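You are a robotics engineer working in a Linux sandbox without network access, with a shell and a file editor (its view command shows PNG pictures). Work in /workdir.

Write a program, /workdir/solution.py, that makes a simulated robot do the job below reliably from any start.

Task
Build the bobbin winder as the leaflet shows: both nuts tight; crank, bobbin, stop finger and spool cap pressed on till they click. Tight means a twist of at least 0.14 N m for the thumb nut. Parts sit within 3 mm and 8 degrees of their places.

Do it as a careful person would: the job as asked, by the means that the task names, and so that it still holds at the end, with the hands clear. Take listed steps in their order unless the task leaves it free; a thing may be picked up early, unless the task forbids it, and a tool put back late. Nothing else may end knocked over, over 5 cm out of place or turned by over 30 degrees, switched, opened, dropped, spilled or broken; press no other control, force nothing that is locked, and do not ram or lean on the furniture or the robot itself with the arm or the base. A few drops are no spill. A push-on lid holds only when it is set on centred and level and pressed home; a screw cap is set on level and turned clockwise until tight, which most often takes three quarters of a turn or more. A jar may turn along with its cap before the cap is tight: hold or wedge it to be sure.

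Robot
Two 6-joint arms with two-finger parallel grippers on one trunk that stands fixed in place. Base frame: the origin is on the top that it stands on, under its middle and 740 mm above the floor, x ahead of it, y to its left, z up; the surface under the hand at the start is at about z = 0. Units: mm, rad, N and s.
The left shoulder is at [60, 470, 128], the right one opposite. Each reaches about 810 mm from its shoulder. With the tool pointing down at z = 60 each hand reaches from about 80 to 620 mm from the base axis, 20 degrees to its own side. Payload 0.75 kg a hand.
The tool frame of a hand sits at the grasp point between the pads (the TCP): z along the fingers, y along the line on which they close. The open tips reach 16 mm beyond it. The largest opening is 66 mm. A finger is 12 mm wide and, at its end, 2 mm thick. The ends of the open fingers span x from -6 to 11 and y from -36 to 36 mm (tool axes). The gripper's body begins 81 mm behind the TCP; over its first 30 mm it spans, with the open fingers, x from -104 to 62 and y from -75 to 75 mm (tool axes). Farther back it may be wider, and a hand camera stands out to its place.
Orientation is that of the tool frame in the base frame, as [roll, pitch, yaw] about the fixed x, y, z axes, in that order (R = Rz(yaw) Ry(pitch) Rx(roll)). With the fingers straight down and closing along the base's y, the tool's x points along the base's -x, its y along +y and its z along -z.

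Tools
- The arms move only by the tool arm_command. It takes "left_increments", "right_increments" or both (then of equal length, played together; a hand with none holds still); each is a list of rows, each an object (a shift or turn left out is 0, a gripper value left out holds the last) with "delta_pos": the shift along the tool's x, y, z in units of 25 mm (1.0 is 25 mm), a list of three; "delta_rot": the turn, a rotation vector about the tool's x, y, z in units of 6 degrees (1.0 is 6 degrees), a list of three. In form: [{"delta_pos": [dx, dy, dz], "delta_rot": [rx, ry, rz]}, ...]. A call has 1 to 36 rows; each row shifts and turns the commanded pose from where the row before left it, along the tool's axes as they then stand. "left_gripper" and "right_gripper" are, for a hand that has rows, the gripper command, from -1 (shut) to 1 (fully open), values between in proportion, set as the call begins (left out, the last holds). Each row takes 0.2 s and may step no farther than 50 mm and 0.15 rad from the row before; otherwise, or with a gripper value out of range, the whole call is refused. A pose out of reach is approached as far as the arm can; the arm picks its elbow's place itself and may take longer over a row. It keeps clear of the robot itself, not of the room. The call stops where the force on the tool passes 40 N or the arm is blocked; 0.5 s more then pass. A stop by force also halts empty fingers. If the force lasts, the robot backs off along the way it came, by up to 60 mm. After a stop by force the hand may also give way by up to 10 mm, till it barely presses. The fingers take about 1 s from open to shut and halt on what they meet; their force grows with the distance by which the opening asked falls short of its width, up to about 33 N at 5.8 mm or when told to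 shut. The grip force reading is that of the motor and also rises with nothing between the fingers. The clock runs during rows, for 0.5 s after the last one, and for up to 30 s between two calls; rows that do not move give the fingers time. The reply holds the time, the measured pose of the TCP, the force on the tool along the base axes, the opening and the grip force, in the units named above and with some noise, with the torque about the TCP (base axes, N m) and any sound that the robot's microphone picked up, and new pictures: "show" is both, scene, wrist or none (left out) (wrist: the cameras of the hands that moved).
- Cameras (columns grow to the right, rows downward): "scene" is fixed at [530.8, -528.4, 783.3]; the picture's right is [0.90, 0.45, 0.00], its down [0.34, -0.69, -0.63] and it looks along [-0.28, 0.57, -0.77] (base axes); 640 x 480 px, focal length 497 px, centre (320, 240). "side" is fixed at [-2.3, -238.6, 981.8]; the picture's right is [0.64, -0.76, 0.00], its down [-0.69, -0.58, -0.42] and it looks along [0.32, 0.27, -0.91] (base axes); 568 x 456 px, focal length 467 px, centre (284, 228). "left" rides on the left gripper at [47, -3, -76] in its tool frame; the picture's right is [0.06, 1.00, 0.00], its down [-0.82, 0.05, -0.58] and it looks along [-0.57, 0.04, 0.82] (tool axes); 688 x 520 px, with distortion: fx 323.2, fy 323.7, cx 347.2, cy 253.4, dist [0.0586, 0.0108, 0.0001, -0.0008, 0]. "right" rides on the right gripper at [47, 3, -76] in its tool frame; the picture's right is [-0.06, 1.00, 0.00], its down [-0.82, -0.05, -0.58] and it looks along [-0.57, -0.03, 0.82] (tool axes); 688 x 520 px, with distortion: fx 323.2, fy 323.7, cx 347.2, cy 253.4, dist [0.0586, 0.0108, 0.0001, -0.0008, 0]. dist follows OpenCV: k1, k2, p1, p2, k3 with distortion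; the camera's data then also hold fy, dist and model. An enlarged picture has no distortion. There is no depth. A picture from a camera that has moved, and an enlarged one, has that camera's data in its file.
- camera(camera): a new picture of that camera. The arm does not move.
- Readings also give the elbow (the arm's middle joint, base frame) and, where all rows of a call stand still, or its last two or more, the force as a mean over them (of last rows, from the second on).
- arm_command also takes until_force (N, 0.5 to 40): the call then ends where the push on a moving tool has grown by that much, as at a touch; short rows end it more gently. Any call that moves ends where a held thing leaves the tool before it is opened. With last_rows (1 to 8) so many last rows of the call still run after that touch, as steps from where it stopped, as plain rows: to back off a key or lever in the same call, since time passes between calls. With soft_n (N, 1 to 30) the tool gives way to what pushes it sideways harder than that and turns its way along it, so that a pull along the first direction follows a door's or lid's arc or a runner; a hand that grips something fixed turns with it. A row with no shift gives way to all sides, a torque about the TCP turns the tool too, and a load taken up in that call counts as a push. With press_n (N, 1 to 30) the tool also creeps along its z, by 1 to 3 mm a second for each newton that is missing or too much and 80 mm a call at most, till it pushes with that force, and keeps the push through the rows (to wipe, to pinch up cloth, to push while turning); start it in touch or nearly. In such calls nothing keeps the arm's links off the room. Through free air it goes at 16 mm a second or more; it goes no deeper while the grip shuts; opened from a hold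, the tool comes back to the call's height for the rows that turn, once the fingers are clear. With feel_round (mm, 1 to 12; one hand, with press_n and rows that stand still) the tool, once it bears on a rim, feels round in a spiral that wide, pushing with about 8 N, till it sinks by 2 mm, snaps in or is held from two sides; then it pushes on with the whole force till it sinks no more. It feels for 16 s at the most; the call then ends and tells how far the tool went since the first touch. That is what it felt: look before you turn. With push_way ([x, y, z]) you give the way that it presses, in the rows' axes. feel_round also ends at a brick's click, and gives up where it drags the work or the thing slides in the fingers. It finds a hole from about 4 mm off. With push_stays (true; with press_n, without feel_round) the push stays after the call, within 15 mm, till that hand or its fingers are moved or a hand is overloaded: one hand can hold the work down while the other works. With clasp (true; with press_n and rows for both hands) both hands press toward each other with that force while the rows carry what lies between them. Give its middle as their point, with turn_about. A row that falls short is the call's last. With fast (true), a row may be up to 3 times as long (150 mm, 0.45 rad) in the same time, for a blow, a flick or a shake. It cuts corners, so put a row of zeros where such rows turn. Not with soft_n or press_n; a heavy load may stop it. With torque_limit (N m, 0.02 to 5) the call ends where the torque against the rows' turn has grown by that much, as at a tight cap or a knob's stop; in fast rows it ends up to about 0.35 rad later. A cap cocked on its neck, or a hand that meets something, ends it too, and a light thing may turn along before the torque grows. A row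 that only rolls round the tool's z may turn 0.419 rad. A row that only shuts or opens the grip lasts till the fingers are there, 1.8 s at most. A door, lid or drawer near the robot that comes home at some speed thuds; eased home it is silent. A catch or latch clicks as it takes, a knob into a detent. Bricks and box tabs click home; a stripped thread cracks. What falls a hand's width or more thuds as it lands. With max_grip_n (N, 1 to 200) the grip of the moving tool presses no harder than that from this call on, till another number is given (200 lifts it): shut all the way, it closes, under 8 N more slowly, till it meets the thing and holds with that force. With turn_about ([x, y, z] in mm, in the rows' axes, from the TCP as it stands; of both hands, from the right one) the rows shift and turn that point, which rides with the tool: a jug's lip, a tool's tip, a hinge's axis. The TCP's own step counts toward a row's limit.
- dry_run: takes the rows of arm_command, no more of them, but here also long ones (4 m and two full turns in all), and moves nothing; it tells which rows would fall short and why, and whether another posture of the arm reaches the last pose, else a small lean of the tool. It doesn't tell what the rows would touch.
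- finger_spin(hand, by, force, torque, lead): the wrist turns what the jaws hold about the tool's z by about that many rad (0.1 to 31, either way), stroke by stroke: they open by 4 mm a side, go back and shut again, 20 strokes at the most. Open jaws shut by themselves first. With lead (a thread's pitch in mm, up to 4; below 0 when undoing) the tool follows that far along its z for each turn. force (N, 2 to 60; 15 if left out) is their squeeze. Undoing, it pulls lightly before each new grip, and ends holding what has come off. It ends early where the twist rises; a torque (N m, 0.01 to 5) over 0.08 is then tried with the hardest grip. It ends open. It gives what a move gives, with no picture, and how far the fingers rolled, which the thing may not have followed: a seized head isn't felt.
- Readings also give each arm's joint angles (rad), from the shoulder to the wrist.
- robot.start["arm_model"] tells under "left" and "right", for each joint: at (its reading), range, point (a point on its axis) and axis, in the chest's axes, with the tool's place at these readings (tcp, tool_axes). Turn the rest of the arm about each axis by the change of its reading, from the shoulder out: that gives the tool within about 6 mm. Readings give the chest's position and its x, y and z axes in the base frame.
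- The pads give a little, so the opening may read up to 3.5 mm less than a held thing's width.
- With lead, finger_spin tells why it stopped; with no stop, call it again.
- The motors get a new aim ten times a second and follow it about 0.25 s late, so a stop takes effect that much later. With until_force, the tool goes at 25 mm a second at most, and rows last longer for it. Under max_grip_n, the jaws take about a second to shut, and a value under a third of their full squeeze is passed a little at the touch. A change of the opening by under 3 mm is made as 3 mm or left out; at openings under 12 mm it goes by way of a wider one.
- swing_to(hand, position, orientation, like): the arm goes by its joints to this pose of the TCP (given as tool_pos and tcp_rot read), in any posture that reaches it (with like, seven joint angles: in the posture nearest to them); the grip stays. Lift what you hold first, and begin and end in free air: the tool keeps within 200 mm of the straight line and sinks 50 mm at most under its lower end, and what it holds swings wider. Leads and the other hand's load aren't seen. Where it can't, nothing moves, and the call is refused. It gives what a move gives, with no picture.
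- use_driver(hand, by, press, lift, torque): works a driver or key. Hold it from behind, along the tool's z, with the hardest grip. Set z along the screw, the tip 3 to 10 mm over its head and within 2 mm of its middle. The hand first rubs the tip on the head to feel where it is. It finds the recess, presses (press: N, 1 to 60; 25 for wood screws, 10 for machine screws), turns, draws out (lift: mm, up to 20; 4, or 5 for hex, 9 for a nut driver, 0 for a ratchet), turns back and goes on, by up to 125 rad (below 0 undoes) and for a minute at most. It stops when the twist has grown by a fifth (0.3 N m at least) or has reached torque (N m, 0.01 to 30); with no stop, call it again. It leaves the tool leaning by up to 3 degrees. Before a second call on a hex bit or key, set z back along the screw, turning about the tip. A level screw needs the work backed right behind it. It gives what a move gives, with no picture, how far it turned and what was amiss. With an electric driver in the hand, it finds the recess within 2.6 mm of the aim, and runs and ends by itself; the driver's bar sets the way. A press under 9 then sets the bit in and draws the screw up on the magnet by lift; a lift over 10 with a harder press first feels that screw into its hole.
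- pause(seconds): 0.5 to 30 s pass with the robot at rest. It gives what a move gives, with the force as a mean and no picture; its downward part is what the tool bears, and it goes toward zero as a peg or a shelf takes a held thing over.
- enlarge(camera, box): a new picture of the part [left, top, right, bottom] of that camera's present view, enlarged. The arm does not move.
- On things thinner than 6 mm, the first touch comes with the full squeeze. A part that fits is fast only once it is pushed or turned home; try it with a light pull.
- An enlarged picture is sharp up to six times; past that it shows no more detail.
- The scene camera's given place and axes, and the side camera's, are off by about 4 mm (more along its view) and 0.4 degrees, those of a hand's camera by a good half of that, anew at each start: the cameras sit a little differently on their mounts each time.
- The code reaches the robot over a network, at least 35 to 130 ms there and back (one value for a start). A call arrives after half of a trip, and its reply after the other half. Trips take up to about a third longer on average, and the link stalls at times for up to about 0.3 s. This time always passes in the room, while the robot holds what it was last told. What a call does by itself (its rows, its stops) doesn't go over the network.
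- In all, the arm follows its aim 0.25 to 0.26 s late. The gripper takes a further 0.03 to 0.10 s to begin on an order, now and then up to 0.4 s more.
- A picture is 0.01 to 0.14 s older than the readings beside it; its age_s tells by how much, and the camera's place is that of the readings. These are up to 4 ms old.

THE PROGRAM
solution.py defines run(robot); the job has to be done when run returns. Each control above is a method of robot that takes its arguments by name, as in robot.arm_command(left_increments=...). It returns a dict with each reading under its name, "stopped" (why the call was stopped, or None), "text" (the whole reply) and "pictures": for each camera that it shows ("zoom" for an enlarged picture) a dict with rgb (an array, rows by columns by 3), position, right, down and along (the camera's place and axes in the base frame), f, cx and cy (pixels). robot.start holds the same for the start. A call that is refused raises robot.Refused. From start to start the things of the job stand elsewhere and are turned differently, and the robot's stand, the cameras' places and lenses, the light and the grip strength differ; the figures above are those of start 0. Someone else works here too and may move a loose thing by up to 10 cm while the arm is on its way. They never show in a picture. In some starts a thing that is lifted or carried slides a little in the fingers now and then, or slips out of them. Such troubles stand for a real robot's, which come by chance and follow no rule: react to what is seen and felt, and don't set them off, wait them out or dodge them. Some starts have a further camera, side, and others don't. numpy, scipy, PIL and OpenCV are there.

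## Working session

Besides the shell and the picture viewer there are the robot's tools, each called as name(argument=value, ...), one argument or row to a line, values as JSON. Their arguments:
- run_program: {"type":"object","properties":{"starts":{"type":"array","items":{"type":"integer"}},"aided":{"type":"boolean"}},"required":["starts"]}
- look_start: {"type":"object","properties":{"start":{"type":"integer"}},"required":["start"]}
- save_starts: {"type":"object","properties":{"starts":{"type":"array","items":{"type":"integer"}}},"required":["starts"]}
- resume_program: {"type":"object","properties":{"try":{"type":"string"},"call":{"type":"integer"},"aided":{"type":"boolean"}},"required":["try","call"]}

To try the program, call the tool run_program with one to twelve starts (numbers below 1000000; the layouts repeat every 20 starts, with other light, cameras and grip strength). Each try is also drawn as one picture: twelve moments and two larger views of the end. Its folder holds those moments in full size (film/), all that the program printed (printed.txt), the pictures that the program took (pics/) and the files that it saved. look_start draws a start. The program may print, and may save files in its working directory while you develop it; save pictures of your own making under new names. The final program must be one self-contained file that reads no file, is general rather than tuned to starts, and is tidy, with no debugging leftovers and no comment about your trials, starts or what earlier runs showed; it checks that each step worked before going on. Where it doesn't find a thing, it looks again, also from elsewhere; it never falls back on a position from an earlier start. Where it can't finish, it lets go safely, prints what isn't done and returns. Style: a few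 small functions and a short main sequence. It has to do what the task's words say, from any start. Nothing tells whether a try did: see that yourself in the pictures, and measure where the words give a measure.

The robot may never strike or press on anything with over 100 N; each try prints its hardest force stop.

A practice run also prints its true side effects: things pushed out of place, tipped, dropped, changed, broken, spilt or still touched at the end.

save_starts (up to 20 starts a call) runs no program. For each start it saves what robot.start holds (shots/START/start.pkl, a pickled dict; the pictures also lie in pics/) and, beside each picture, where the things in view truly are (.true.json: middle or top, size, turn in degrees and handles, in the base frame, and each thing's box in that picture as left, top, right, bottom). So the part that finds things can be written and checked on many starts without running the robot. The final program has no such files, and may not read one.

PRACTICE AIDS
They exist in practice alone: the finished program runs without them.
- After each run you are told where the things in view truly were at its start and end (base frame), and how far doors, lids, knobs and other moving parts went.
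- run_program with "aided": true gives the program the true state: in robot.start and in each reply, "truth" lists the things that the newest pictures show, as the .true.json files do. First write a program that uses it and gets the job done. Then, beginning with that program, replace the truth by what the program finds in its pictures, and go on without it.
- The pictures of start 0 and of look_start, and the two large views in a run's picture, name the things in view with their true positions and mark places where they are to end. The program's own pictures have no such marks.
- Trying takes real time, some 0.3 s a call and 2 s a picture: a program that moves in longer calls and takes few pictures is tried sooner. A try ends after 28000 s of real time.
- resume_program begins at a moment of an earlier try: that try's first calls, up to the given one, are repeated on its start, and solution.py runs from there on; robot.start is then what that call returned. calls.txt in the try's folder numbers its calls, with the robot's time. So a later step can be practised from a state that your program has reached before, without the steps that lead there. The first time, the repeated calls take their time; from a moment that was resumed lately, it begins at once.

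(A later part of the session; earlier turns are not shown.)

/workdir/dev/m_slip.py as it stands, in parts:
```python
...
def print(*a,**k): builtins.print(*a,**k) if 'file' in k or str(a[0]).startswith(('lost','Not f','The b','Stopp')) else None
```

```bash
cd /workdir && sed -n 1600,2041p solution.py
```

```text
    box = np.array([(x, y, z) for x in (-32, 32) for y in (-32, 32) for z in (-25, 0)])
    view = arm.zoom(wide, spot + box)
    fit = fit_edges([view, wide], edges, bench.base, leeway(3, 0.5), (2, 1, 0.5, 0.25, 0.15), spot)
    if fit.share < 0.58:
        turns = [nudged(bench.base, np.r_[0, 0, 0, 0, 0, turn], spot) for turn in np.linspace(-0.1, 0.1, 9)]
        guess = best_match([wide], edges, turns, 16, 1)[0]
        fit = max(fit, fit_edges([view, wide], edges, guess, leeway(3, 0.5), (1, 0.5, 0.25, 0.15), spot),
                  key=lambda fit: fit.share)
    if fit.share < 0.45:
        bench.doubter = arm
        raise Trouble("the base is not where it was")
    shift = spot - apply(fit.T @ inv(bench.base), spot)
    bench.base = nudged(bench.base, np.r_[-shift[:2], 0, 0, 0, wrap(yaw_of(fit.T) - yaw_of(bench.base))], spot)
    return fit.T, view


def find_base(bench):
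    """Lets the arm that missed the base look for it from high above."""
    bench.doubter.rise(100, 20)
    found = first_sight(bench.doubter, base_edges(bench), 0.56)[1].T
    bench.base, bench.doubter = upright(*found[:2, 3], 0, yaw_of(found)), None


def sight_mate(bench, part, base, view, *hiding):
    """How far the tip of a loose shaft or pin that the part goes on stands off its place. The
    wheel's shaft has no play."""
    below = [other for other in bench.parts if other.fitted and norm((other.seat - part.seat)[:2, 3]) < 1]
    mate = max(below, key=lambda other: other.top, default=None)
    if mate is None or mate.shape is WHEEL:
        return np.eye(4)
    T = base @ mate.seat

    def edges(view, at):
        rows = view.edges(mate.shape, at, 0.2, hiding)
        return rows[rows[:, 2] > T[2, 3] + mate.points[:, 2].max() - 10]

    guess = best_match([view], edges, [T], 4 if mate.shape is PIN else 1, 0.25)[0]
    fit = fit_edges([view], edges, guess, leeway((1, 1, 0.1)), (0.5, 0.25, 0.12))
    return fit.T @ inv(T) if fit.share > 0.5 else np.eye(4)


def swing_of(view, T):
    """Roughly how far the blue arm of the stop finger is swung from where it points at T."""
    yaws = np.arange(-np.pi, np.pi, 0.05)
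    points = apply(T, [[(r * np.cos(yaw), r * np.sin(yaw), 10) for r in range(12, 23, 2)] for yaw in yaws])
    _, green, blue = np.moveaxis(view.sample(view.rgb + 10, view.pixels(points)), -1, 0)
    blue = (np.log(blue / green) * view.sees(points)).mean(1)
    return np.angle(1 + (blue > max(blue.max() - 0.1, 0.15)) @ np.exp(1j * yaws))


def shows_foot(view, T):
    """Whether the pin at T is upside down: its foot has a sharp edge, while its top is smooth."""
    rows = view.edges(turned((3, 80), (3, 81)), T, 0.2)
    near = rows[(rows[:, :2] - apply(T, 81 * UP)[:2]) @ unit((view.eye - T[:3, 3])[:2]) > 1.5]
    return len(near) > 8 and view.search(near, np.outer((-0.15, 0, 0.15), UP), 0.15).max() > 0.5


def sight_seated(bench, arm, part):
    """Looks at a part that was let go on its mate. Gives its seat, its step from there, and how
    well it matches."""
    wide = arm.look()
    base = sight_base(bench, arm, wide, part.seat[:3, 3], (part.shape, bench.base @ part.seat))[0]
    seat = base @ part.seat
    start = seat @ upright(0, 0, 0, swing_of(wide, seat) if part.shape is STOP else 0)
    span = np.vstack([apply(lifted(start, z), part.points) for z in (0, min(part.lead, 25))])
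    view = arm.zoom(wide, around(span, 4 + 3 * bool(part.yaws)))
    others = [(BASE[1:], base)] + [(other.shape, base @ other.seat) for other in bench.parts if other.fitted]

    def edges(view, T):
        return view.edges(part.shape, T, 0.4, others)

    guesses = [lifted(T, z) for T in spun(part, start) for z in np.arange(-1, part.lead + 2, 0.7)]
    guess, score = best_match([view], edges, guesses, 0.8)
    for lean, shift in (play for shape, *play in PLAY if shape is part.shape):
        guesses = [nudged(T, np.r_[0, 0, 0, x, y, 0], apply(T, 6 * UP)) for T in (guess, seat)
                   for x, y in product(np.linspace(-lean, lean, 7), repeat=2)]
        guess, score = best_match([view], edges, guesses, shift)
    free = leeway((0.5, 0.5, 2), (1, 1, 4 * bool(part.yaws)))
    fit = fit_edges([view], edges, guess, free, (1, 0.5, 0.25, 0.12))
    step = gap(fit.T, seat)
    if part.shape is PIN and part.fallen and shows_foot(view, fit.T):
        step[3] = np.pi
    possible = part.lowest(fit.T) > part.lowest(seat) - 4.5 and norm(step[:2]) < 5
    return seat, step, (score + fit.share) * possible

# ------------------------------------------------------------------ taking and putting


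def pick(bench, part, plan):
    """Takes hold of a part."""
    arm = plan.arm
    make_way(bench, arm)
    arm.grip(opening(part.hold.width, part.hold.cramped))
    tips = apply(part.T @ plan.grasp, TIP)[2]
    rise = max(apply(part.T, part.points)[:, 2].max() - tips + 12, 30)
    travel(arm, lifted(part.T @ plan.grasp, rise), bench.things())
    sight_part(bench, arm, part)
    T, part.touched = part.T @ plan.grasp, True
    arm.go(lifted(T, rise - 6), lifted(T, 14), pace=8)
    arm.hover(T, TIP, 6, 0.9)
    arm.sink(T[2, 3], firmest=3)
    arm.rest()
    if norm(arm.tips - apply(T, TIP)) > 6:
        raise Trouble(f"the fingers did not get to the {part.name}")
    arm.grip(0, part.force)
    if not holding(arm, part):
        raise Trouble(f"the fingers missed the {part.name}")
    held = inv(arm.hand) @ part.T
    part.held, part.rest = pose((0, -apply(held @ plan.grasp, TIP)[1], 0)) @ held, None


def holding(arm, part):
    return -4 < arm.width - part.hold.width < 1.5


def in_hand(part):
    return part.held is not None and not part.free and holding(part.arm, part)


def set_down(bench, part, plan):
    """Puts the held part on the free place that the plan names."""
    arm, width = plan.arm, part.hold.width
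    travel(arm, lifted(plan.goal @ inv(part.held), 25), bench.things(part), apply(part.held, part.points))
    sight_held(arm, part, arm.look())
    T = plan.goal @ inv(part.held)
    arm.hover(T, TIP, 6, 2)
    arm.sink(T[2, 3] - 5, firmest=3.5)
    placed = pose(gap(arm.hand @ part.held, plan.goal)[:3] * (1, 1, 0)) @ plan.goal
    if tilt_of(placed) < 0.8:
        placed = upright(*placed[:2, 3], 0, yaw_of(placed))
    arm.rest()
    arm.grip(opening(width))
    part.T, part.held, part.moves = placed, None, part.moves + 1


def put_away(bench, part):
    """Puts a part that the hand still holds on the table, as upright as it can."""
    arm, grasp, room = part.arm, inv(part.held), Room(bench, part)
    arm.rise(25, 4)
    arm.sync()
    for lean, limit in (0.8, 2.5), (0.8, 6), (0.8, 30), (0, 30):
        attitude = tipped(np.eye(4), grasp, max(np.pi - tilt_of(grasp) - lean, 0))
        plan = standing_plan(bench, part, arm, grasp, room, limit, attitude)
        if plan:
            return set_down(bench, part, plan)
    raise Failure(f"there is no place to put the {part.name} down")


def line_up(bench, part, plan):
    """Carries the part to where the camera sees both it and its seat, then over the seat. Gives
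    the hand's pose with the part seated."""
    arm, things, load = plan.arm, bench.things(part), apply(part.held, part.points)
    T = lifted(bench.base @ plan.goal @ inv(part.held), part.lead + 12)
    aside = min(norm(part.points[:, :2], axis=1).max(), 27) + 8
    beside = pose(-aside * unit(T[:3, 0] * (1, 1, 0))) @ T
    points = apply(beside, np.vstack([load, hand_cloud(arm.width)]))
    beside = within_reach(arm, lifted(beside, max(Relief(things, 6).depth(points) + 8, 0)))
    travel(arm, beside, things, load)
    wide = arm.look()
    if sight_held(arm, part, wide) < 0.44:
        raise Trouble(f"the {part.name} is not held as it was taken")
    hiding = part.shape, arm.hand @ part.held
    base, view = sight_base(bench, arm, wide, (*part.seat[:2, 3], part.entry), hiding)
    seated = sight_mate(bench, part, base, view, hiding) @ base @ plan.goal @ inv(part.held)
    arm.go(lifted(seated, max(beside[2, 3] - seated[2, 3], part.lead + 14)), pace=8)
    return seated


def engage(arm, part, seated, feel):
    """Starts the part on its mate, if asked feeling for it, and tells whether it went on."""
    entry, foot = lifted(seated, part.lead), part.held[:3, 3]
    arm.hover(entry, foot, 5, 0.45)
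    went = arm.sink(entry[2, 3] - 4.5, 1.8)
    if feel and not went:
        arm.send([arm.aim], may_stop=True, press_n=5, feel_round=3, push_way=(-arm.hand[2, :3]).tolist())
        went = arm.hand[2, 3] < entry[2, 3] - 2.7
    return went


def slide_down(arm, part, seated):
    """Takes the started part down its mate, and tells whether it kept on it. The plate has to
    pass all its pegs: let go on one of them, it would jam."""
    if part.shape is NUT:
        arm.rest()
        arm.roll(WIND - arm.wrist, 0.2, torque_limit=0.05)
    else:
        arm.go(lifted(seated, -1), pace=4, free=False)
    step = gap(arm.hand @ part.held, seated @ part.held)
    return norm(step[:2]) < 4 and (part.shape is not PLATE or step[2] < 8)


def put_on(bench, part, plan):
    """Gets the held part onto its mate, down as far as it goes, and lets it go."""
    arm = plan.arm
    arm.clicked = False
    for attempt in range(6):
        seated = line_up(bench, part, plan)
        if engage(arm, part, seated, attempt >= 2) and slide_down(arm, part, seated):
            break
        arm.rise(max(seated[2, 3] + part.lead - arm.hand[2, 3], 0) + 14, 4)
        arm.sync()
    else:
        raise Trouble(f"the {part.name} would not go on")
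    arm.rest()
    arm.grip(opening(part.width, part.shape is NUT))
    part.free = True

# ------------------------------------------------------------------ making fast


def straddle(arm, T, point):
    """Brings the hand down, turned as it is, till one of its points is at the origin of T."""
    goal = pose(T[:3, 3] - apply(arm.hand, point)) @ arm.hand
    arm.go(lifted(goal, max(arm.hand[2, 3] - goal[2, 3], 14)), lifted(goal, 14), pace=8)
    arm.hover(goal, point, 5, 0.7)
    arm.sink(goal[2, 3], firmest=3)


def grip_nut(arm, part, T, offset, force):
    """Takes hold of the nut at T, with its axis so far off the middle of the pads."""
    level = hand_at((0, 0, 0), yaw_of(arm.hand) + np.pi)
    arm.go(pose(arm.hand[:3, 3], level[:3, :3]))
    straddle(arm, lifted(T, 5.7), TIP - (offset, 0, 0))
    arm.grip(0, force)
    if not holding(arm, part):
        raise Trouble("the fingers missed the nut")
    arm.rest()


def tighten(arm):
    """Turns slowly on till the pads slip, and gives the twist that it reached."""
    twists = []
    for _ in range(6):
        arm.roll(0.07, 0.025)
        twists.append(arm.twist)
    arm.roll(-0.015)
    return sorted(twists)[-2]


def back_off(arm, part, width):
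    """Lets go of a part on its mate and rises to where the camera sees it."""
    if abs(arm.width - part.width) < 3:
        arm.grip(width)
    arm.rise(part.top + 27 - arm.tips[2])
    if arm.width < part.width:
        arm.grip(width)


def screw_down(bench, part):
    """Runs a nut down by strokes of the wrist and tightens it. Tells whether it is on its stud."""
    stalls = proofs = 0
    for turn in range(24):
        arm = part.arm
        back_off(arm, part, opening(part.width, True))
        if turn == 0 and change_stance(bench, part):
            continue
        arm.roll((0 if stalls else -WIND) - arm.wrist)
        arm.sync()
        seat, step, match = sight_seated(bench, arm, part)
        if match < SURE or proofs >= 2:
            return match > SURE
        height, T = step[2], lifted(seat, max(step[2] - 1, 0))
        if stalls and height < min(2 + 0.8 * stalls, 4.4):
            grip_nut(arm, part, T, 0, 200)
            twist = tighten(arm)
            proofs += sum(twist > level for level in TIGHT)
            stalls *= twist > 0.13
        else:
            grip_nut(arm, part, T, 1.7, 15)
            if height > UNCAUGHT:
                arm.sink(arm.hand[2, 3] - 2.5, firmest=1.5)
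            stopped = arm.roll(WIND - arm.wrist, 0.2, torque_limit=0.05 if height < 2.7 else 0.1)
            stalls = stalls + 1 if stopped and height < 4.4 else 0
    raise Failure(f"the {part.name} did not get tight")


def turn_back(arm, part, T, angle):
    """Turns a part that sits askew on its mate."""
    straddle(arm, lifted(T, part.pinch - 3), TIP)
    arm.grip(0, 15)
    arm.go(nudged(arm.hand, np.r_[0, 0, 0, -angle * UP], T[:3, 3]), free=False)
    arm.rest()


def push_home(arm, part, T):
    """Presses the part at T down with the tips of the half shut fingers."""
    width, top = part.face
    arm.grip(width)
    straddle(arm, lifted(T, top), TIP + (np.clip(-30 * arm.hand[2, 0], -4, 4), 0, 0))
    arm.sink(arm.hand[2, 3] - 3, firmest=2)
    arm.press(36 if part.clicks else 12)
    arm.rest()


def take_off(bench, arm, part, T):
    """Takes a part that is upside down off its mate and lays it aside."""
    straddle(arm, lifted(T, part.pinch - 3), TIP)
    arm.grip(0)
    part.held, part.free = inv(arm.hand) @ T, False
    put_away(bench, part)
    part.T = part.reversed(part.T)


def change_stance(bench, part):
    """Brings either hand upright over a part on its mate, if it can work there much more easily
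    than the hand as it stands. Tells whether it did."""
    room, seat = Room(bench, part), bench.base @ part.seat
    way = apply(seat, (0, 0, part.pinch)) - part.arm.tips
    now = pose(way) @ part.arm.hand
    present = room.cost(part.arm, now) + 8 * (np.pi - tilt_of(now)) + max(norm(way[:2]) - 15, 0) / 5
    stances = [hand_at((0, 0, part.pinch), yaw) for yaw in part.yaws or ALL_WAYS[::2]]
    cost, stance, arm = min(((*room.take(arm, seat, stances), arm) for arm in bench.arms), key=lambda way: way[0])
    if cost + 1.15 >= min(present, 8):
        return False
    arm.clicked, part.T, part.free = part.arm.clicked, lifted(seat, part.lead), True
    make_way(bench, arm)
    part.arm, part.held = arm, inv(stance)
    arm.grip(opening(part.width, part.shape is NUT))
    travel(arm, lifted(seat @ stance, part.top + 22 - seat[2, 3] - part.pinch), bench.things())
    return True


def press_down(bench, part):
    """Sees a part home on its mate. Tells whether it is; if not, it has to be taken up anew.
    After a fall, the stop finger or the bobbin may be upside down: then it does not click."""
    pushes = 0
    for turn in range(14):
        arm = part.arm
        back_off(arm, part, opening(part.width))
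        if tilt_of(arm.hand) < 2.6 and change_stance(bench, part):
            continue
        arm.sync()
        seat, step, match = sight_seated(bench, arm, part)
        if match < (SURE if pushes else DOUBTFUL):
            return False
        T, loose = lifted(seat, max(step[2], 0)), match < SURE or part.clicks and not arm.clicked
        swing = step[5] * (part.shape in (CRANK, STOP) and match > SURE)
        if step[3] > 3 or loose and abs(swing) > 0.6:
            part.T, part.held = part.reversed(T) if step[3] > 3 else T @ upright(0, 0, 0, swing), None
            return False
        if not loose and abs(swing) < 0.135 and step[2] < 2.2 + 0.4 * min(pushes, 4):
            return True
        if loose and part.shape in (STOP, BOBBIN) and part.fallen and pushes > 1:
            take_off(bench, arm, part, T)
            return False
        if turn % 7 == 0 and change_stance(bench, part):
            continue
        if abs(swing) > (0.07 if loose else 0.135):
            turn_back(arm, part, T, swing)
        else:
            push_home(arm, part, T)
            pushes += 1
    raise Failure(f"the {part.name} did not go home")

# ------------------------------------------------------------------ the job


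def fetch(bench, part):
    """Takes the part to its mate, or to a place from which it can be taken there."""
    find(bench, part)
    part.misses.append(middle_of(part.shape, part.T))
    plan = choose_plan(bench, part)
    part.plan, part.arm, part.free = plan, plan.arm, False
    pick(bench, part, plan)
    part.misses.pop()
    plan.arm.rise(22, 5)
    (put_on if plan.seated else set_down)(bench, part, plan)


def follow_up(bench, part):
    """Sees to a part that the hand has let go, missed or lost."""
    tips = part.arm.tips
    part.arm.rest()
    near = part.held is not None and norm((apply(bench.base @ part.seat @ inv(part.held), TIP) - tips)[:2]) < 40
    if near or part.free and change_stance(bench, part):
        part.fitted = (screw_down if part.shape is NUT else press_down)(bench, part)
    if not part.fitted:
        part.arm.grip(max(part.arm.width, opening(part.width)))
        part.arm.rise(40)
        if part.held is not None:
            part.fallen = True
            part.lose(tips)
    part.arm = part.held = None


def build_in(bench, part):
    """Brings a part to its place and makes it fast there, starting anew after any trouble."""
    for _ in range(32):
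        try:
            if bench.doubter and not (part.shape is PLATE and in_hand(part)):
                find_base(bench)
            elif part.arm is None:
                fetch(bench, part)
            elif not in_hand(part):
                follow_up(bench, part)
            elif part.plan.seated and not part.stands_alone and part.setbacks < 4:
                put_on(bench, part, part.plan)
            else:
                put_away(bench, part)
        except (Trouble, bench.robot.Refused) as trouble:
            print(f"{part.name}: {trouble}")
            part.setbacks += 1
        if part.fitted:
            return
    raise Failure(f"the {part.name} could not be fitted")


def withdraw(bench, arm):
    """Lets go of what the hand holds and takes it clear of the work."""
    for part in bench.parts:
        if part.arm is arm and in_hand(part):
            put_away(bench, part)
    if not arm.parked:
        arm.rest()
        arm.grip(min(arm.width + 10, 66))
        arm.rise(40)
        park(arm, UNKNOWN if bench.base is None else bench.things() + UNKNOWN)


def build(bench):
    for arm in bench.arms:
        park(arm)
    bench.base, bench.leaflet = calibrate(bench.arms)
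    survey(bench)
    for part in bench.parts:
        build_in(bench, part)


def attempt(step, bench, *arguments):
    try:
        step(bench, *arguments)
    except (Trouble, Failure, bench.robot.Refused) as reason:
        print("Stopped:", reason)


def run(robot):
    bench = Bench(robot)
    attempt(build, bench)
    for arm in bench.arms:
        attempt(withdraw, bench, arm)
    left = [part.name for part in bench.parts if not part.fitted]
    print("Not fitted: " + ", ".join(left) if left else "The bobbin winder is built.")
```

```bash
cd /workdir && ls -d */ | head -20; ls tries 2>/dev/null | tail -16; D=$(ls -d */076_start240* 2>/dev/null | head -1); echo $D; ls $D; cat $D/printed.txt; cat dev/m_lost2.py; cat dev/t_lost.py | head -80
```

```text
dev/
pics/
runs/
shots/
src/
start0/
runs/076_start240
calls.txt
film
film.png
pics
printed.txt
solution.py
drive wheel: stopped in row 1 (right hand): the held thing left the tool; the commanded pose is now the measured one
drive wheel: the drive wheel is out of reach
drive wheel: the drive wheel is out of reach
drive wheel: the drive wheel is not where it was
drive wheel: the drive wheel is not where it was
drive wheel: the drive wheel is not where it was
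drive wheel: the drive wheel is not where it was
Stopped: the drive wheel was not found
Not fitted: drive wheel, idler hub, rubber tyre, spindle, bridge plate, thumb nut, thumb nut, bobbin, crank, stop finger, thread guide, spool pin, felt pad, thread spool, spool cap
def resumed(robot):
    log('START',time.strftime('%X'),os.getcwd()); robot.n=int(open('/workdir/dev/lost.txt').read().split()[1])
def build(bench):
    k=int(open('/workdir/dev/lost.txt').read().split()[0]); part=bench.parts[k]
    arm=next(a for a in bench.arms if not a.parked); tips=arm.tips
    arm.rise(40)
    for a in bench.arms: park(a)
    bench.base, bench.leaflet = calibrate(bench.arms)
    for q in bench.parts[:k+1]: q.fitted=True
    survey(bench)
    part.fitted=False; part.touched=part.fallen=True; part.setbacks=1; part.lose(tips)
    checkpoint(bench,'found')
    look_round(bench, tips*(1,1,0))
    log('FOUND',part.T)
"""t_lost.py [-v] [case numbers]: searches again, on the recorded views, for parts that fell"""
exec(open('dev/lib.py').read())
import itertools
# run, part, true middle
CASES=[('041_start81',4,(360,24,4)),('041_start80',4,(261,-12,24)),('041_start82',4,(306,-165,12)),('041_start83',4,(344,-48,4)),('041_start84',4,(245,16,4)),('041_start87',4,(365,28,4)),
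 ('041_start80',11,(265,51,26)),('041_start85',11,(276,49,57)),('041_start86',11,(209,59,19)),('041_start84',7,(286,174,10)),('041_start84',12,(233,234,24)),
 ('041_start81',9,(277,-80,22)),('041_start81',10,(340,269,32)),('041_start87',1,(436,222,13)),('041_start87',11,(298,120,7)),('041_start84',10,(250,260,11))]
VERBOSE='-v' in sys.argv
LOG=[]
def log(*a): LOG.append(' '.join(map(str,a)))
def groups(d,name):
    on=False; g=None
    for tag,n,v,T,k in recs(f'runs/{d}/rec.pkl'):
        if on and tag=='seen': break
        on|=tag=='seen' and n==name
        if on and tag=='survey':
            if g: yield g
            g=[v]
        elif on and g and tag=='patch': g.append(v)
    if g: yield g
def crop(v,p):
    px=np.clip(v.pixels(p),0,v.size); low,high=px.min(0),px.max(0); size=v.size*np.clip(((high-low+24)/v.size).max(),1/3,.9); c=np.clip((low+high-size)/2,0,v.size-size).astype(int); size=size.astype(int)
    z=View.__new__(View); z.__dict__.update(v.__dict__); s=v.size/size; z.grains={}
    z.rgb=cv2.resize(v.rgb[c[1]:c[1]+size[1],c[0]:c[0]+size[0]],tuple(v.size),interpolation=cv2.INTER_CUBIC); z.blind=cv2.resize(v.blind[c[1]:c[1]+size[1],c[0]:c[0]+size[0]].astype(np.uint8),tuple(v.size))>0
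    z.f=v.f*s; z.centre=(v.centre-c+.5)*s-.5; return z
class A:
    side='x'
    def __init__(s,g): s.g=g
    def look(s): return s.g[0]
    def zoom(s,v,p):
        q=p.reshape(4,-1,3).mean(0); c=crop(v,p)
        ok=[z for z in s.g[1:] if z.sees(q,0).mean()>.97*v.sees(q,0).mean() and z.f[0]>.7*c.f[0]]
        return max(ok,key=lambda z:z.f[0]) if ok else c
def setup(i):
    d,k,at=CASES[i]; b=load_cp(f'runs/{d}/cp_{k-1 if k!=7 else 4}.pkl'); p=b.parts[k]
    for q in b.parts:
        if q.T is None and not q.fitted: q.T=pose((900,0,0)); q.rest=None
    if k>4 and d[-2:] in('81','84'):
        b.parts[4].T={'81':upright(360,24,0,np.radians(-86)),'84':upright(245,16,0,np.radians(-95))}[d[-2:]]
        if d[-2:]=='81': b.rests[0].T=upright(425,85,0,np.radians(-110))
    if k==12: b.parts[11].fitted=True
    if i==0: b.rests[0].T=None
    p.touched=True; p.rest=None; p.lose(np.array(at,float)); return b,p,d,np.array(at,float)
if __name__=='__main__':
  for i in [int(a) for a in sys.argv[1:] if a!='-v'] or range(len(CASES)):
    b,p,d,at=setup(i); t=time.time(); LOG.clear(); n=0
    if 'forget' in globals(): forget(b,p)
    for g in itertools.islice(groups(d,p.name),4):
        n+=1; search(b,A(g),.43)
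        if p.T is not None: break
    print(i,d,p.name,'views',n,'%.0fs'%(time.time()-t),'NOT FOUND' if p.T is None else 'err %s tilt %.0f'%((apply(p.T,p.points).max(0)/2+apply(p.T,p.points).min(0)/2-at).round(),tilt_of(p.T)*57.3),[l[8:].split('[')[0] for l in LOG if 'found' in l],flush=True)
    if VERBOSE: print('\n'.join(LOG))
```

```bash
cd /workdir && D=runs/076_start240; ls $D/pics | wc -l; ls $D/pics | tail -70 | tr '\n' ' '; echo; sed -n 95,135p $D/calls.txt | cut -c1-220; wc -l $D/calls.txt; cat dev/lib.py | head -60; cat dev/hooks.py | head -120
```

```text
934
869_left.json 869_left.png 870_zoom.json 870_zoom.png 871_zoom.json 871_zoom.png 872_zoom.json 872_zoom.png 873_zoom.json 873_zoom.png 876_left.json 876_left.png 877_zoom.json 877_zoom.png 878_zoom.json 878_zoom.png 879_zoom.json 879_zoom.png 884_right.json 884_right.png 887_right.json 887_right.png 888_zoom.json 888_zoom.png 889_zoom.json 889_zoom.png 892_right.json 892_right.png 893_zoom.json 893_zoom.png 894_zoom.json 894_zoom.png 898_right.json 898_right.png 899_zoom.json 899_zoom.png 900_zoom.json 900_zoom.png 901_zoom.json 901_zoom.png 906_left.json 906_left.png 907_zoom.json 907_zoom.png 910_left.json 910_left.png 911_zoom.json 911_zoom.png 912_zoom.json 912_zoom.png 913_zoom.json 913_zoom.png 914_zoom.json 914_zoom.png 917_left.json 917_left.png 918_zoom.json 918_zoom.png 921_left.json 921_left.png 922_zoom.json 922_zoom.png 923_zoom.json 923_zoom.png 924_zoom.json 924_zoom.png 927_left.json 927_left.png 928_zoom.json 928_zoom.png 
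95 164.5 s arm_command
96 166.1 s arm_command
97 166.9 s arm_command
98 167.8 s arm_command
99 169.6 s arm_command
100 173.4 s arm_command
101 174.3 s arm_command
102 175.1 s arm_command
103 177.1 s arm_command
104 178.2 s arm_command
105 179.0 s swing_to
106 179.8 s arm_command
107 179.9 s enlarge
108 180.2 s enlarge
109 181.5 s arm_command
110 183.7 s arm_command
111 184.7 s swing_to
112 186.1 s arm_command
113 189.5 s arm_command
114 190.2 s arm_command
115 190.8 s enlarge
116 192.1 s enlarge
117 194.2 s swing_to
118 197.9 s arm_command
119 198.6 s arm_command
120 199.2 s enlarge
121 200.3 s enlarge
122 202.7 s swing_to
123 209.0 s arm_command
124 209.8 s arm_command
125 210.4 s enlarge
126 212.8 s swing_to
127 216.4 s arm_command
128 217.2 s arm_command
129 217.8 s enlarge
130 219.0 s enlarge
131 220.8 s swing_to
132 224.5 s arm_command
133 225.2 s arm_command
134 225.8 s enlarge
135 227.1 s enlarge
870 runs/076_start240/calls.txt
import glob as _g, sys, pickle, os, time
for _f in sorted(_g.glob('/workdir/src/*.py')): exec(compile(open(_f).read(),_f,'exec'))
np.set_printoptions(precision=2, suppress=True, linewidth=200)
DEG=np.array([1,1,1,57.3,57.3,57.3])
def overlay(view,rowsets,scale=1,box=None,gamma=.8):
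    im=(255*np.clip(view.rgb/190,0,1)**gamma).astype(np.uint8)[...,::-1].copy()
    im[view.blind,0]=np.minimum(im[view.blind,0].astype(int)+50,255)
    o=np.zeros(2)
    if box is not None: im=im[max(box[1],0):box[3],max(box[0],0):box[2]]; o=np.maximum(box[:2],0)
    im=cv2.resize(im,None,fx=scale,fy=scale,interpolation=cv2.INTER_CUBIC)
    for rows,col in zip(rowsets,[(255,0,255),(0,255,255),(255,255,0),(0,0,255)]*9):
        for p in view.pixels(rows[:,:3]): cv2.circle(im,tuple((((p-o+.5)*scale-.5)*16).astype(int)),11,col,-1,cv2.LINE_AA,4)
    return im

def log(*a): print(*a)
def rec(*a,**k): pass
def save(*a,**k): pass
JL=[]; SIGHTS=[]
def recs(f):
    with open(f,'rb') as h:
        while True:
            try: tag,name,d,T,k=pickle.load(h)
            except EOFError: return
            v=View.__new__(View); v.__dict__.update(d)
            if v.rgb.ndim<3: v.rgb=cv2.imdecode(v.rgb,1).astype(np.float32)/.8; v.blind=np.unpackbits(v.blind)[:v.size.prod()].reshape(v.size[::-1])>0
            v.rgb=v.rgb.astype(np.float32); yield tag,name,v,T,k
TRUTH=pickle.load(open('/workdir/dev/truth20.pkl','rb'))
def load_cp(path):
    class U(pickle.Unpickler):
        def find_class(s,m,n): return globals()[n] if m=='devmod' else super().find_class(m,n)
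    b=U(open(path,'rb')).load()[0]
    for p,new in zip(b.parts,kit()): p.__dict__.update({k:v for k,v in new.__dict__.items() if k not in('T','fitted','moves','rest')})
    for r,sh in zip(b.rests,(PLATE_REST,PIN_REST)): r.shape=sh
    for a in b.arms: a.spin=np.sign(a.axes[5]@a.tool[:3,2]); a.adrift=False
    return b
def sheet(tiles,cols,w=172,out='/tmp/m.png',labels=None):
    h=w*520//688; tiles=[cv2.resize(t,(w,h),interpolation=cv2.INTER_AREA) for t in tiles]
    for t,l in zip(tiles,labels or []): cv2.putText(t,str(l),(2,11),0,.38,(255,0,255),1)
    while len(tiles)%cols: tiles.append(tiles[0]*0)
    cv2.imwrite(out,np.vstack([np.hstack(tiles[i:i+cols]) for i in range(0,len(tiles),cols)]))
VERBOSE=0
# dev only: call counting, tracing, checkpoints
import pickle, time, os, sys
np.set_printoptions(precision=2, suppress=True, linewidth=220)
DEG=np.array([1,1,1,57.3,57.3,57.3])
class Counted:
    def __init__(s,robot,n=0): s.__dict__.update(r=robot,n=n,start=robot.start,Refused=robot.Refused,truth={},clock=0); s.keep(robot.start)
    def keep(s,out):
        for t in out.get('truth',[]): s.truth[t['name']]=t
        s.clock=out.get('clock',s.clock)
    def __getattr__(s,k):
        f=getattr(s.r,k)
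        def g(**kw):
            s.n+=1; out=f(**kw); s.keep(out)
            if k=='dry_run': log('   dry',s.n,out['text'][:90]); return out
            with open('trace.txt','a') as tf: print(s.n,k,{a:(len(b) if a.endswith('ments') else b) for a,b in kw.items() if a not in('position','orientation','like','box')},*[x for h in('left','right') if h+'_increments' in kw or kw.get('hand')==h for x in(out[h+'_tool_pos'],out[h+'_joint angles'],out[h+'_ft_force'],out[h+'_ft_torque'],out[h+'_width'])],file=tf)
            if out.get('stopped') or k in('finger_spin',) or 'hear' in out.get('text','') or 'sound' in out.get('text',''): log('   call',s.n,k,'|',' / '.join(l for l in out['text'].split('\n') if not l.startswith(('left_','right_','chest'))))
            return out
        return g
def log(*a):
    with open('log.txt','a') as f: print(*a,file=f)
def overlay(view,rowsets,scale=1,box=None,gamma=.8):
    im=(255*np.clip(view.rgb/190,0,1)**gamma).astype(np.uint8)[...,::-1].copy()
    im[view.blind,0]=np.minimum(im[view.blind,0].astype(int)+40,255)
    for rows,col in zip(rowsets,[(255,0,255),(0,255,255),(255,255,0),(0,0,255)]*9):
        for p in view.pixels(rows[:,:3]): cv2.circle(im,tuple((p*16).astype(int)),11,col,-1,cv2.LINE_AA,4)
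    return im
def checkpoint(b,tag,**extra):
    b.extra=extra
    import types; m=sys.modules['devmod']=types.ModuleType('devmod')
    for k,v in list(globals().items()):
        if isinstance(v,type) and v.__module__ in(__name__,'devmod'): v.__module__='devmod'; setattr(m,k,v)
    r=b.robot
    for o in(b,*b.arms): o.robot=None
    for a in b.arms: a.reply={k:v for k,v in a.reply.items() if k!='pictures'}
    pickle.dump((b,r.n),open(f'cp_{tag}.pkl','wb')); log('CHECKPOINT',tag,r.n,'clock',r.clock,time.strftime('%X'),'cpu %.0f'%time.process_time())
    for o in(b,*b.arms): o.robot=r
def restore(robot,path):
    class U(pickle.Unpickler):
        def find_class(s,m,n): return globals()[n] if m=='devmod' else super().find_class(m,n)
    b,n=U(open(path,'rb')).load(); r=robot; r.n=n
    for o in(b,*b.arms): o.robot=r
    for p,new in zip(b.parts,kit()): p.__dict__.update({k:v for k,v in new.__dict__.items() if k not in('T','fitted','moves','rest','last','arm','held','free','hold','setbacks','plan','touched','floor','misses') or not hasattr(p,k)})
    for x,sh in zip(b.rests,(PLATE_REST,PIN_REST)): x.shape=sh
    for a in b.arms: a.spin=np.sign(a.axes[5]@a.tool[:3,2]); a.adrift=False
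    return b
def save(name,view,rowsets): cv2.imwrite(f'{name}.jpg',overlay(view,rowsets))
def rec(tag,name,view,T,**k):
    d=dict(view.__dict__); d['rgb']=cv2.imencode('.png',np.clip(d['rgb']*.8,0,255).astype(np.uint8))[1]; d['blind']=np.packbits(d['blind']); d['grains']={}
    pickle.dump((tag,name,d,T,k),open('rec.pkl','ab'))
def truth_pose(t):
    c=np.array(t['centre']); T=upright(c[0],c[1],t['foot_top_z'][0],np.radians(t['yaw']))
    if t['name']=='stop finger': T=T@upright(0,8.5,0,-np.pi/2)
    if t['name']=='crank': T=upright(*c[:2],0,np.radians(t['yaw']))@(pose((-15.5,14.5,9),(np.pi/2,0,0)) if t['tilt']>45 else pose((-15.5,0,0)))
    return T
JL=[]; SIGHTS=[]
VERBOSE=0
def resumed(robot):
    log('START',time.strftime('%X'))
    path=open('/workdir/dev/resume.txt').read().strip()
    return restore(robot,path) if path and robot.start['clock']>0 else None
```

View /workdir/runs/076_start240/film.png

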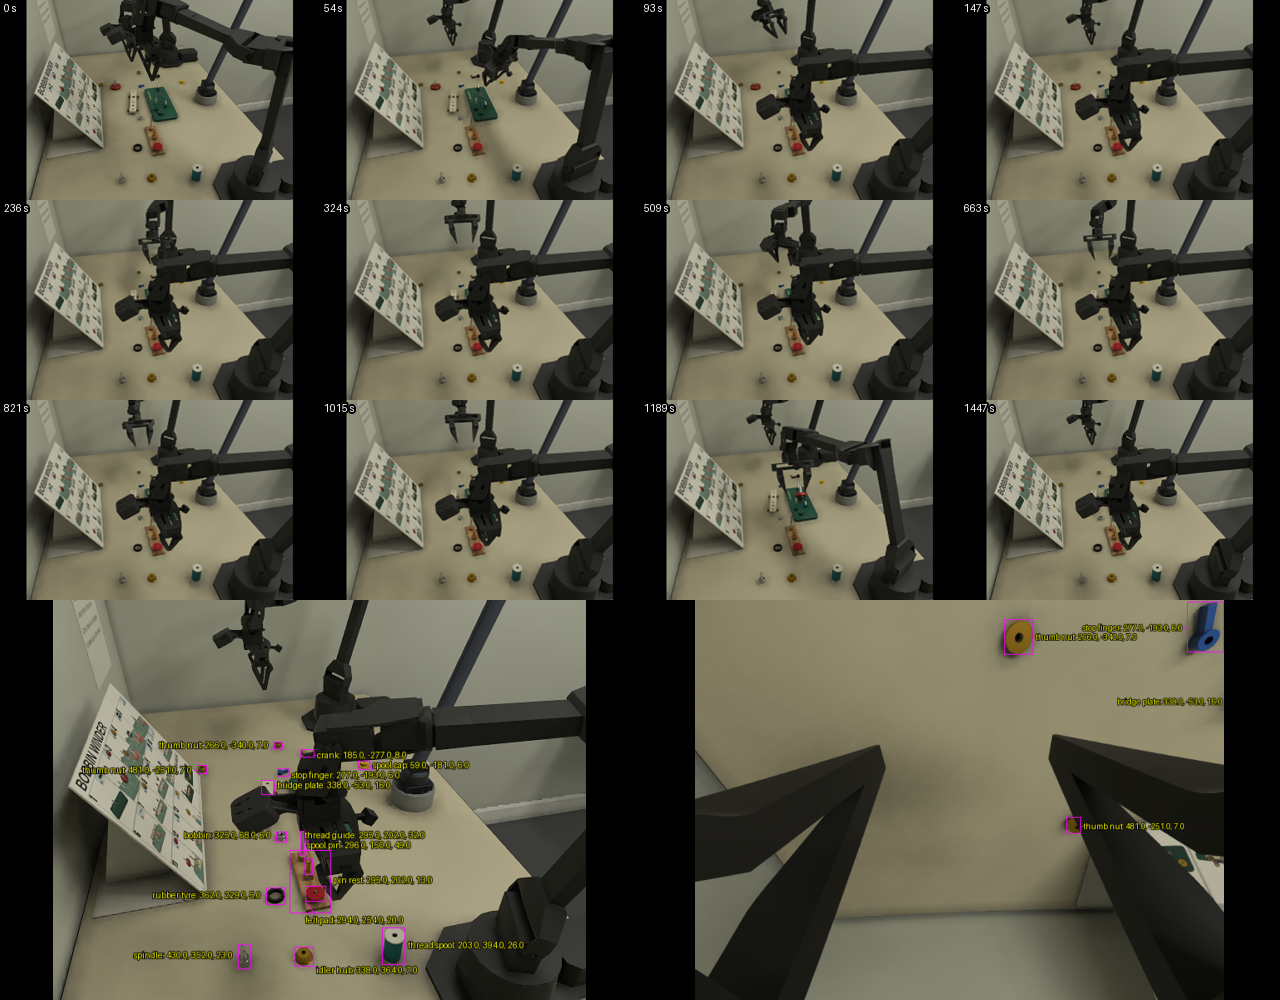

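```bash
cd /workdir && cat > /tmp/mm.py <<'E'
import cv2,glob,numpy as np
fs=sorted(glob.glob('runs/076_start240/pics/*.png'))
out=[]
for f in fs:
    n=int(f.split('/')[-1][:3])
    if n<105 or 'zoom' not in f: continue
    im=cv2.imread(f); b,g,r=im.astype(float).transpose(2,0,1)
    red=((r>1.6*g)&(r>60)).mean()
    if red>0.04: out.append((n,im))
print([n for n,_ in out])
T=[cv2.putText(cv2.resize(im,(320,242)),str(n),(4,16),0,.6,(255,0,255),2) for n,im in out[:16]]
while len(T)%4: T.append(T[0]*0)
cv2.imwrite('/tmp/m.png',np.vstack([np.hstack(T[i:i+4]) for i in range(0,len(T),4)]))
E
python3 /tmp/mm.py; cat runs/076_start240/pics/115_zoom.json
```

```text
[109, 132, 133, 141, 147, 153, 157, 163, 169, 173, 180, 185, 187, 192, 197, 207, 214, 220, 221, 226, 228, 230, 245, 251, 252, 257, 259, 299, 300, 310, 324, 325, 334, 343, 345, 350, 357, 358, 359, 363, 364, 366, 378, 389, 395, 396, 431, 432, 442, 455, 456, 466, 474, 480, 487, 489, 493, 495, 517, 518, 523, 525, 547, 548, 565, 566, 572, 583, 590, 600, 605, 610, 614, 620, 625, 631, 635, 644, 645, 651, 657, 658, 659, 664, 665, 667, 677, 683, 688, 689, 693, 694, 717, 732, 733, 751, 752, 771, 772, 781, 791, 797, 803, 809, 823, 828, 833, 856, 872, 889, 893, 900, 901, 912, 913, 914, 918, 923]cat: runs/076_start240/pics/115_zoom.json: No such file or directory
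```

View /tmp/m.png

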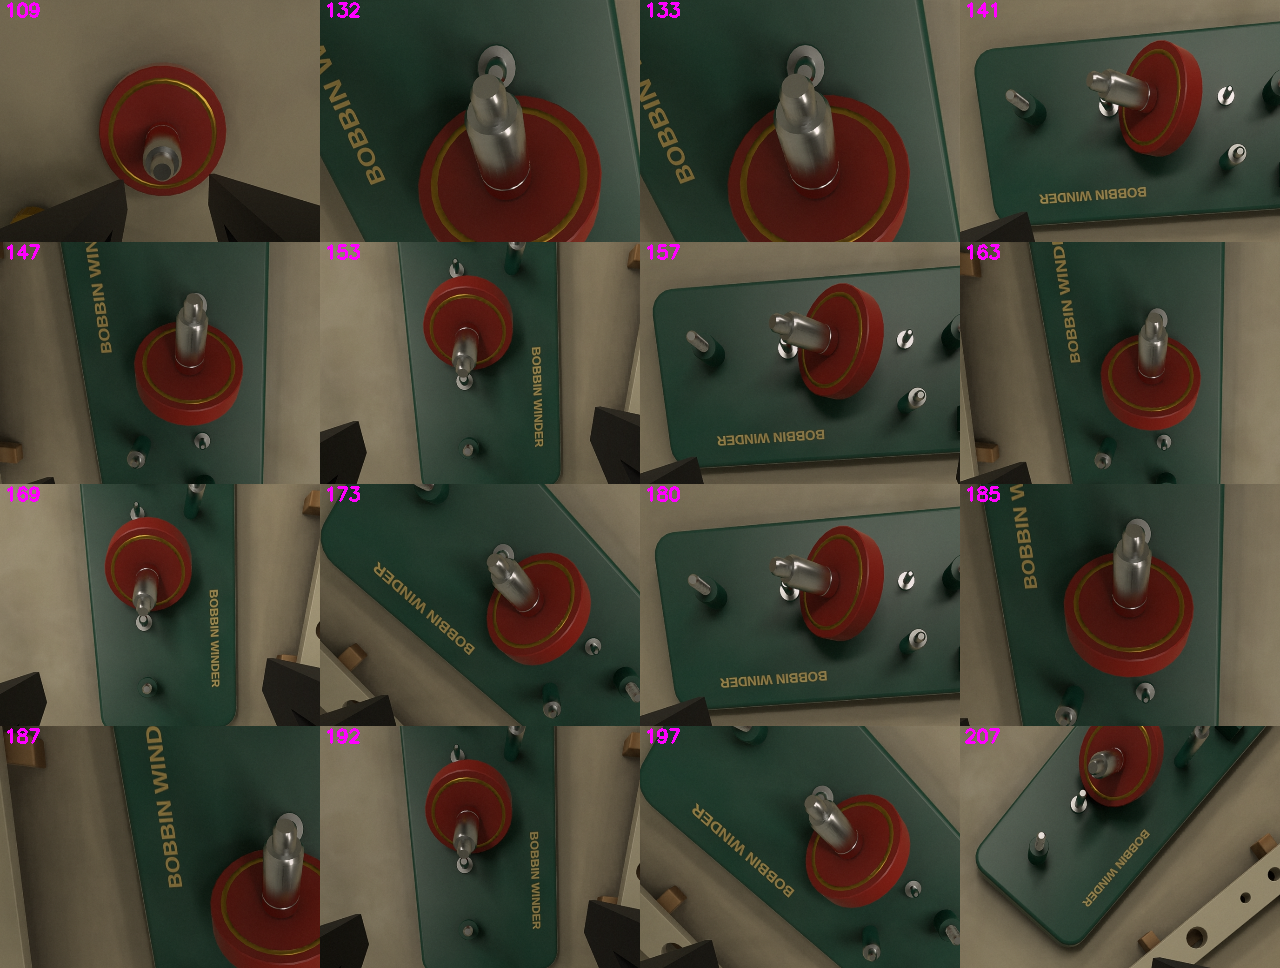

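```bash
cd /workdir && cat dev/m_drop.py; echo ------; cat dev/build.py; echo ------; cat dev/m_none.py; echo -----; cat src/75_find.py | grep -n "log\|rec(" ; cat runs/076_start240/pics/141_zoom.json; cat runs/076_start240/pics/140_right.json; ls shots | tr '\n' ' '; cat dev/smoke.py; cat dev/ed.py; nproc
```

```text
# dev: lets parts fall on purpose, to practise the recovery
DROPS={3:.8,4:0,10:0,11:0,12:0,13:.8,9:1.2,7:1.3}
_pick=pick
def pick(bench,part,plan):
    _pick(bench,part,plan); k=bench.parts.index(part); arm=plan.arm
    if k in DROPS and plan.seated:
        tilt=DROPS.pop(k); place=free_places(bench,part,arm)
        place=min(place[::2],key=lambda p:norm(p-part.T[:3,3])+3*max(110-Relief.far(bench,p),0))
        T=pose(gap(pose(place),part.T)[:3]*(1,1,0))@arm.hand
        if tilt:
            ways=[nudged(lifted(T,25),np.r_[0,0,0,s*tilt*T[:3,i]],apply(T,TIP)) for i in(0,1) for s in(1,-1)]
            ways=[W for W in ways if arm.posture(W) is not None and Relief(bench.things(part),4).depth(apply(W,hand_cloud(40)))<-3]
            T=ways[0] if ways else T
        travel(arm,T,bench.things(part),apply(part.held,part.points))
        arm.grip(min(arm.width+14,66)); log('DROPPED',part.name,bench.robot.n,arm.tips); raise Trouble('dropped')
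def far(bench,p): return min(norm((apply(T,cloud(s,20))-p)[:,:2],axis=1).min() for s,T in bench.things()[1:])
Relief.far=staticmethod(far)
def build(bench):
    if bench.base is None:
        for arm in bench.arms: park(arm)
        bench.base, bench.leaflet = calibrate(bench.arms)
        survey(bench); checkpoint(bench,'found')
    for k in(3,4,7,9,10,11,12,13):
        part=bench.parts[k]
        try: build_in(bench,part)
        except Failure as e:
            log('FAILED',e); attempt(withdraw,bench,part.arm or bench.arms[0]); part.arm=part.held=None
            if part.T is None: part.fitted=True
        checkpoint(bench,str(k))
------
"""python3 dev/build.py [devmain.py ...]: concatenates src (+ hooks + dev mains) into solution.py; lines ending in #dev are dropped from the final build"""
import glob,sys,re
s=''.join(open(f).read() for f in sorted(glob.glob('/workdir/src/*.py')))
if sys.argv[1:]: s+='\n'+open('/workdir/dev/hooks.py').read()+''.join('\n'+open(f).read() for f in sys.argv[1:])+open('/workdir/dev/guard.py').read()
else: s=re.sub(r'.*#dev\n','',s)
compile(s,'solution.py','exec'); open('/workdir/solution.py','w').write(s); print(len(s.split('\n')),'lines')
------
-----
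63:    shade = cv2.GaussianBlur(np.log(view.rgb + 25), (0, 0), 1.2)
69:    busy = cv2.morphologyEx(busy, cv2.MORPH_CLOSE, np.ones((3, 3)))
78:    r, g, b = np.moveaxis(np.log(tints(view) + 0.03), -1, 0)
152:            log('    suspect', suspect.thing.name, '%.2f %.2f' % (score, blemish(wide, painted, suspect, T)), middle, tilt_of(T)) if VERBOSE else 0  #dev
157:        log('  found', best[1].name, '%.2f' % best[0], best[2][:3, 3], 'tilt %.0f' % (tilt_of(best[2]) * 57.3))  #dev
163:    rec('survey', arm.side, wide, bench.base)  #dev
172:        rec('patch', arm.side, view, None, patch=fresh[0])  #dev
{"position": [274.2, -37.8, 267.4], "right": [0.0924, 0.9952, -0.0341], "down": [0.9851, -0.0864, 0.1486], "along": [0.1449, -0.0473, -0.9883], "f": 816.6, "cx": 412.5, "cy": 614.0, "age_s": 0.023}{"position": [274.2, -37.8, 267.4], "right": [0.0924, 0.9952, -0.034], "down": [0.9851, -0.0864, 0.1486], "along": [0.145, -0.0471, -0.9883], "f": 323.2, "cx": 347.2, "cy": 253.4, "fy": 323.7, "dist": [0.0586, 0.0108, 0.0001, -0.0008, 0], "model": "radial", "age_s": 0.028}0 1 10 11 12 13 14 15 16 17 18 19 2 3 4 5 6 7 8 9 """runs the built solution.py against a robot that never moves: must end without a crash"""
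import pickle,os,tempfile
st=pickle.load(open('/workdir/shots/0/start.pkl','rb')); src=open('/workdir/solution.py').read(); os.chdir(tempfile.mkdtemp())
class R:
    start=st; Refused=KeyError
    def __getattr__(s,k): return lambda **kw: {**st,'stopped':None,'text':'','pictures':{**st['pictures'],'zoom':st['pictures']['right']}}
g={'__name__':'solution'}; exec(compile(src,'solution.py','exec'),g); g['run'](R())
if os.path.exists('log.txt'): print(open('log.txt').read()[-600:])
def sub(f,a,b,n=1):
    f='/workdir/src/'+next(x for x in __import__('os').listdir('/workdir/src') if x.startswith(f)) if '/' not in f else f
    s=open(f).read(); assert s.count(a)==n or n==0,(f,a,s.count(a)); open(f,'w').write(s.replace(a,b))
def between(f,a,b,new):
    f='/workdir/src/'+next(x for x in __import__('os').listdir('/workdir/src') if x.startswith(f))
    s=open(f).read(); i=s.index(a); j=s.index(b,i+1) if b else len(s); open(f,'w').write(s[:i]+new+s[j:])
2
```

```bash
cd /workdir && cat dev/fake.py; ls runs | sed 's/_start.*//' | uniq -c | tail -30 | tr '\n' ';'; echo; grep -h "left the tool" runs/0[5-7]*/printed.txt | sed 's/:.*//' | sort | uniq -c; grep -l "left the tool" runs/0[5-7]*/printed.txt | tr '\n' ' '
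```

```text
"""Smoke test: runs solution.py's code on a kinematic stand-in with the pictures' results made up."""
exec(open('dev/lib.py').read())
exec(open('dev/hooks.py').read().split('def log')[0])
import builtins
def checkpoint(*a,**k): pass
class Fake:
    Refused=KeyError
    def __init__(s,b): s.start=pickle.load(open('shots/0/start.pkl','rb')); s.b=b; s.T={a.side:inv(a.root)@a.chain(a.read)[0] for a in b.arms}; s.w=dict(left=66,right=66); s.q={a.side:a.read for a in b.arms}; s.n=0; s.clock=0; s.text=''
    def out(s,stopped=None):
        s.n+=1; o=dict(stopped=stopped,text=s.text,pictures=dict(s.start['pictures'])); s.text=''
        for a in s.b.arms:
            T=s.T[a.side]; s.q[a.side]=a.solve(a.root@T,s.q[a.side])
            o.update({a.side+k:v for k,v in{'_width':s.w[a.side],'_ft_force':[0,0,0],'_ft_torque':[0,0,.3],'_tcp_rot':Rotation.from_matrix(T[:3,:3]).as_euler('xyz'),'_tool_pos':T[:3,3],'_joint angles':np.insert(s.q[a.side],2,0)}.items()})
        return o
    def arm_command(s,**k):
        for a in s.b.arms:
            for r in k.get(a.side+'_increments',[]):
                s.T[a.side]=s.T[a.side]@pose(np.array(r.get('delta_pos',(0,0,0)))*25,np.array(r['delta_rot'])*np.radians(6)); s.q[a.side]=a.solve(a.root@s.T[a.side],s.q[a.side]); s.clock+=.2
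            if a.side+'_gripper' in k:
                s.w[a.side]=(k[a.side+'_gripper']+1)*33
                if s.w[a.side]<1: s.w[a.side]=next((p.hold.width-1 for p in s.b.parts if p.arm is a),0)
        s.clock+=.5
        return s.out('torque' if 'torque_limit' in k else None)
    def dry_run(s,**k): return dict(text='')
    def swing_to(s,hand,position,orientation,like): s.T[hand]=pose(position,Rotation.from_euler('xyz',orientation).as_matrix()); return s.out()
Arm.lag=lambda s,q,way: np.zeros(6)
Arm.look=lambda s: s.rest()
_press=Arm.press
def press(s,f): s.clicked=True
Arm.press=press
def sight_part(*a): pass
def sight_held(*a): pass
def sight_base(b,*a): return b.base,None
def sight_mate(*a): return np.eye(4)
def sight_seated(b,arm,p): return b.base@p.seat,np.zeros(6)
def log(*a):
    if a[0] in('TROUBLE',) or 'changed' in a[0] or a[0]=='PLAN' and (not isinstance(a[4],str) or not a[5].endswith(('lean 0','lean -0'))): print('   ',*a)
exec('def truth_pose'+open('dev/hooks.py').read().split('def truth_pose')[1].split('JL=')[0])
LAY=pickle.load(open('dev/layouts.pkl','rb'))
def layout(k):
    b=load_cp('runs/030_start3%d/cp_cal.pkl'%(k%10)); b.robot=Fake(b); b.base,b.leaflet=LAY[k]; tr=list(TRUTH[k])
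    for p in b.parts:
        t=next(t for t in tr if t['name']==p.name); tr.remove(t); p.T=truth_pose(t); p.arm=p.held=p.last=None
    g,pin=b.parts[10],b.parts[11]; d=pin.T[:3,3]-g.T[:3,3]; g.T=upright(*g.T[:3,3],np.arctan2(d[1],d[0]))
    b.rests[0].T=b.parts[4].T@pose((0,0,-12)); b.rests[1].T=g.T@pose((0,0,-8))
    for a in b.arms: a.robot=b.robot; a.aim=a.read
    return b
if __name__=='__main__':
  for k in map(int,sys.argv[1:]):
    b=layout(k); t=time.time(); print('layout',k,b.base[:2,3])
    try:
        for p in b.parts: build_in(b,p)
    except Failure as e: print('FAIL',e)
    try: [withdraw(b,a) for a in b.arms]
    except Trouble as e: print('WITHDRAW',e)
    print('  calls',b.robot.n,'clock %.0f'%b.robot.clock,'cpu %.0f'%(time.time()-t),flush=True)
      4 048;      1 049;      1 050;     12 051;      1 052;      1 053;      1 054;      1 055;      1 056;     12 057;     12 058;      1 059;     12 060;     12 061;      1 062;     12 063;      8 064;     12 065;     12 066;      1 067;     12 068;     12 069;      1 070;      1 071;     12 072;      2 073;      1 074;     12 075;     12 076;      1 077;
      5 bridge plate
      5 crank
      2 drive wheel
      1 felt pad
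      6 idler hub
      1 rubber tyre
      2 thumb nut
runs/051_start106/printed.txt runs/057_start120/printed.txt runs/058_start128/printed.txt runs/065_start168/printed.txt runs/065_start171/printed.txt runs/065_start174/printed.txt runs/065_start175/printed.txt runs/066_start180/printed.txt runs/066_start186/printed.txt runs/068_start211/printed.txt runs/068_start214/printed.txt runs/068_start217/printed.txt runs/072_start194/printed.txt runs/072_start223/printed.txt runs/075_start228/printed.txt runs/075_start233/printed.txt runs/075_start234/printed.txt runs/076_start240/printed.txt runs/076_start244/printed.txt 
```

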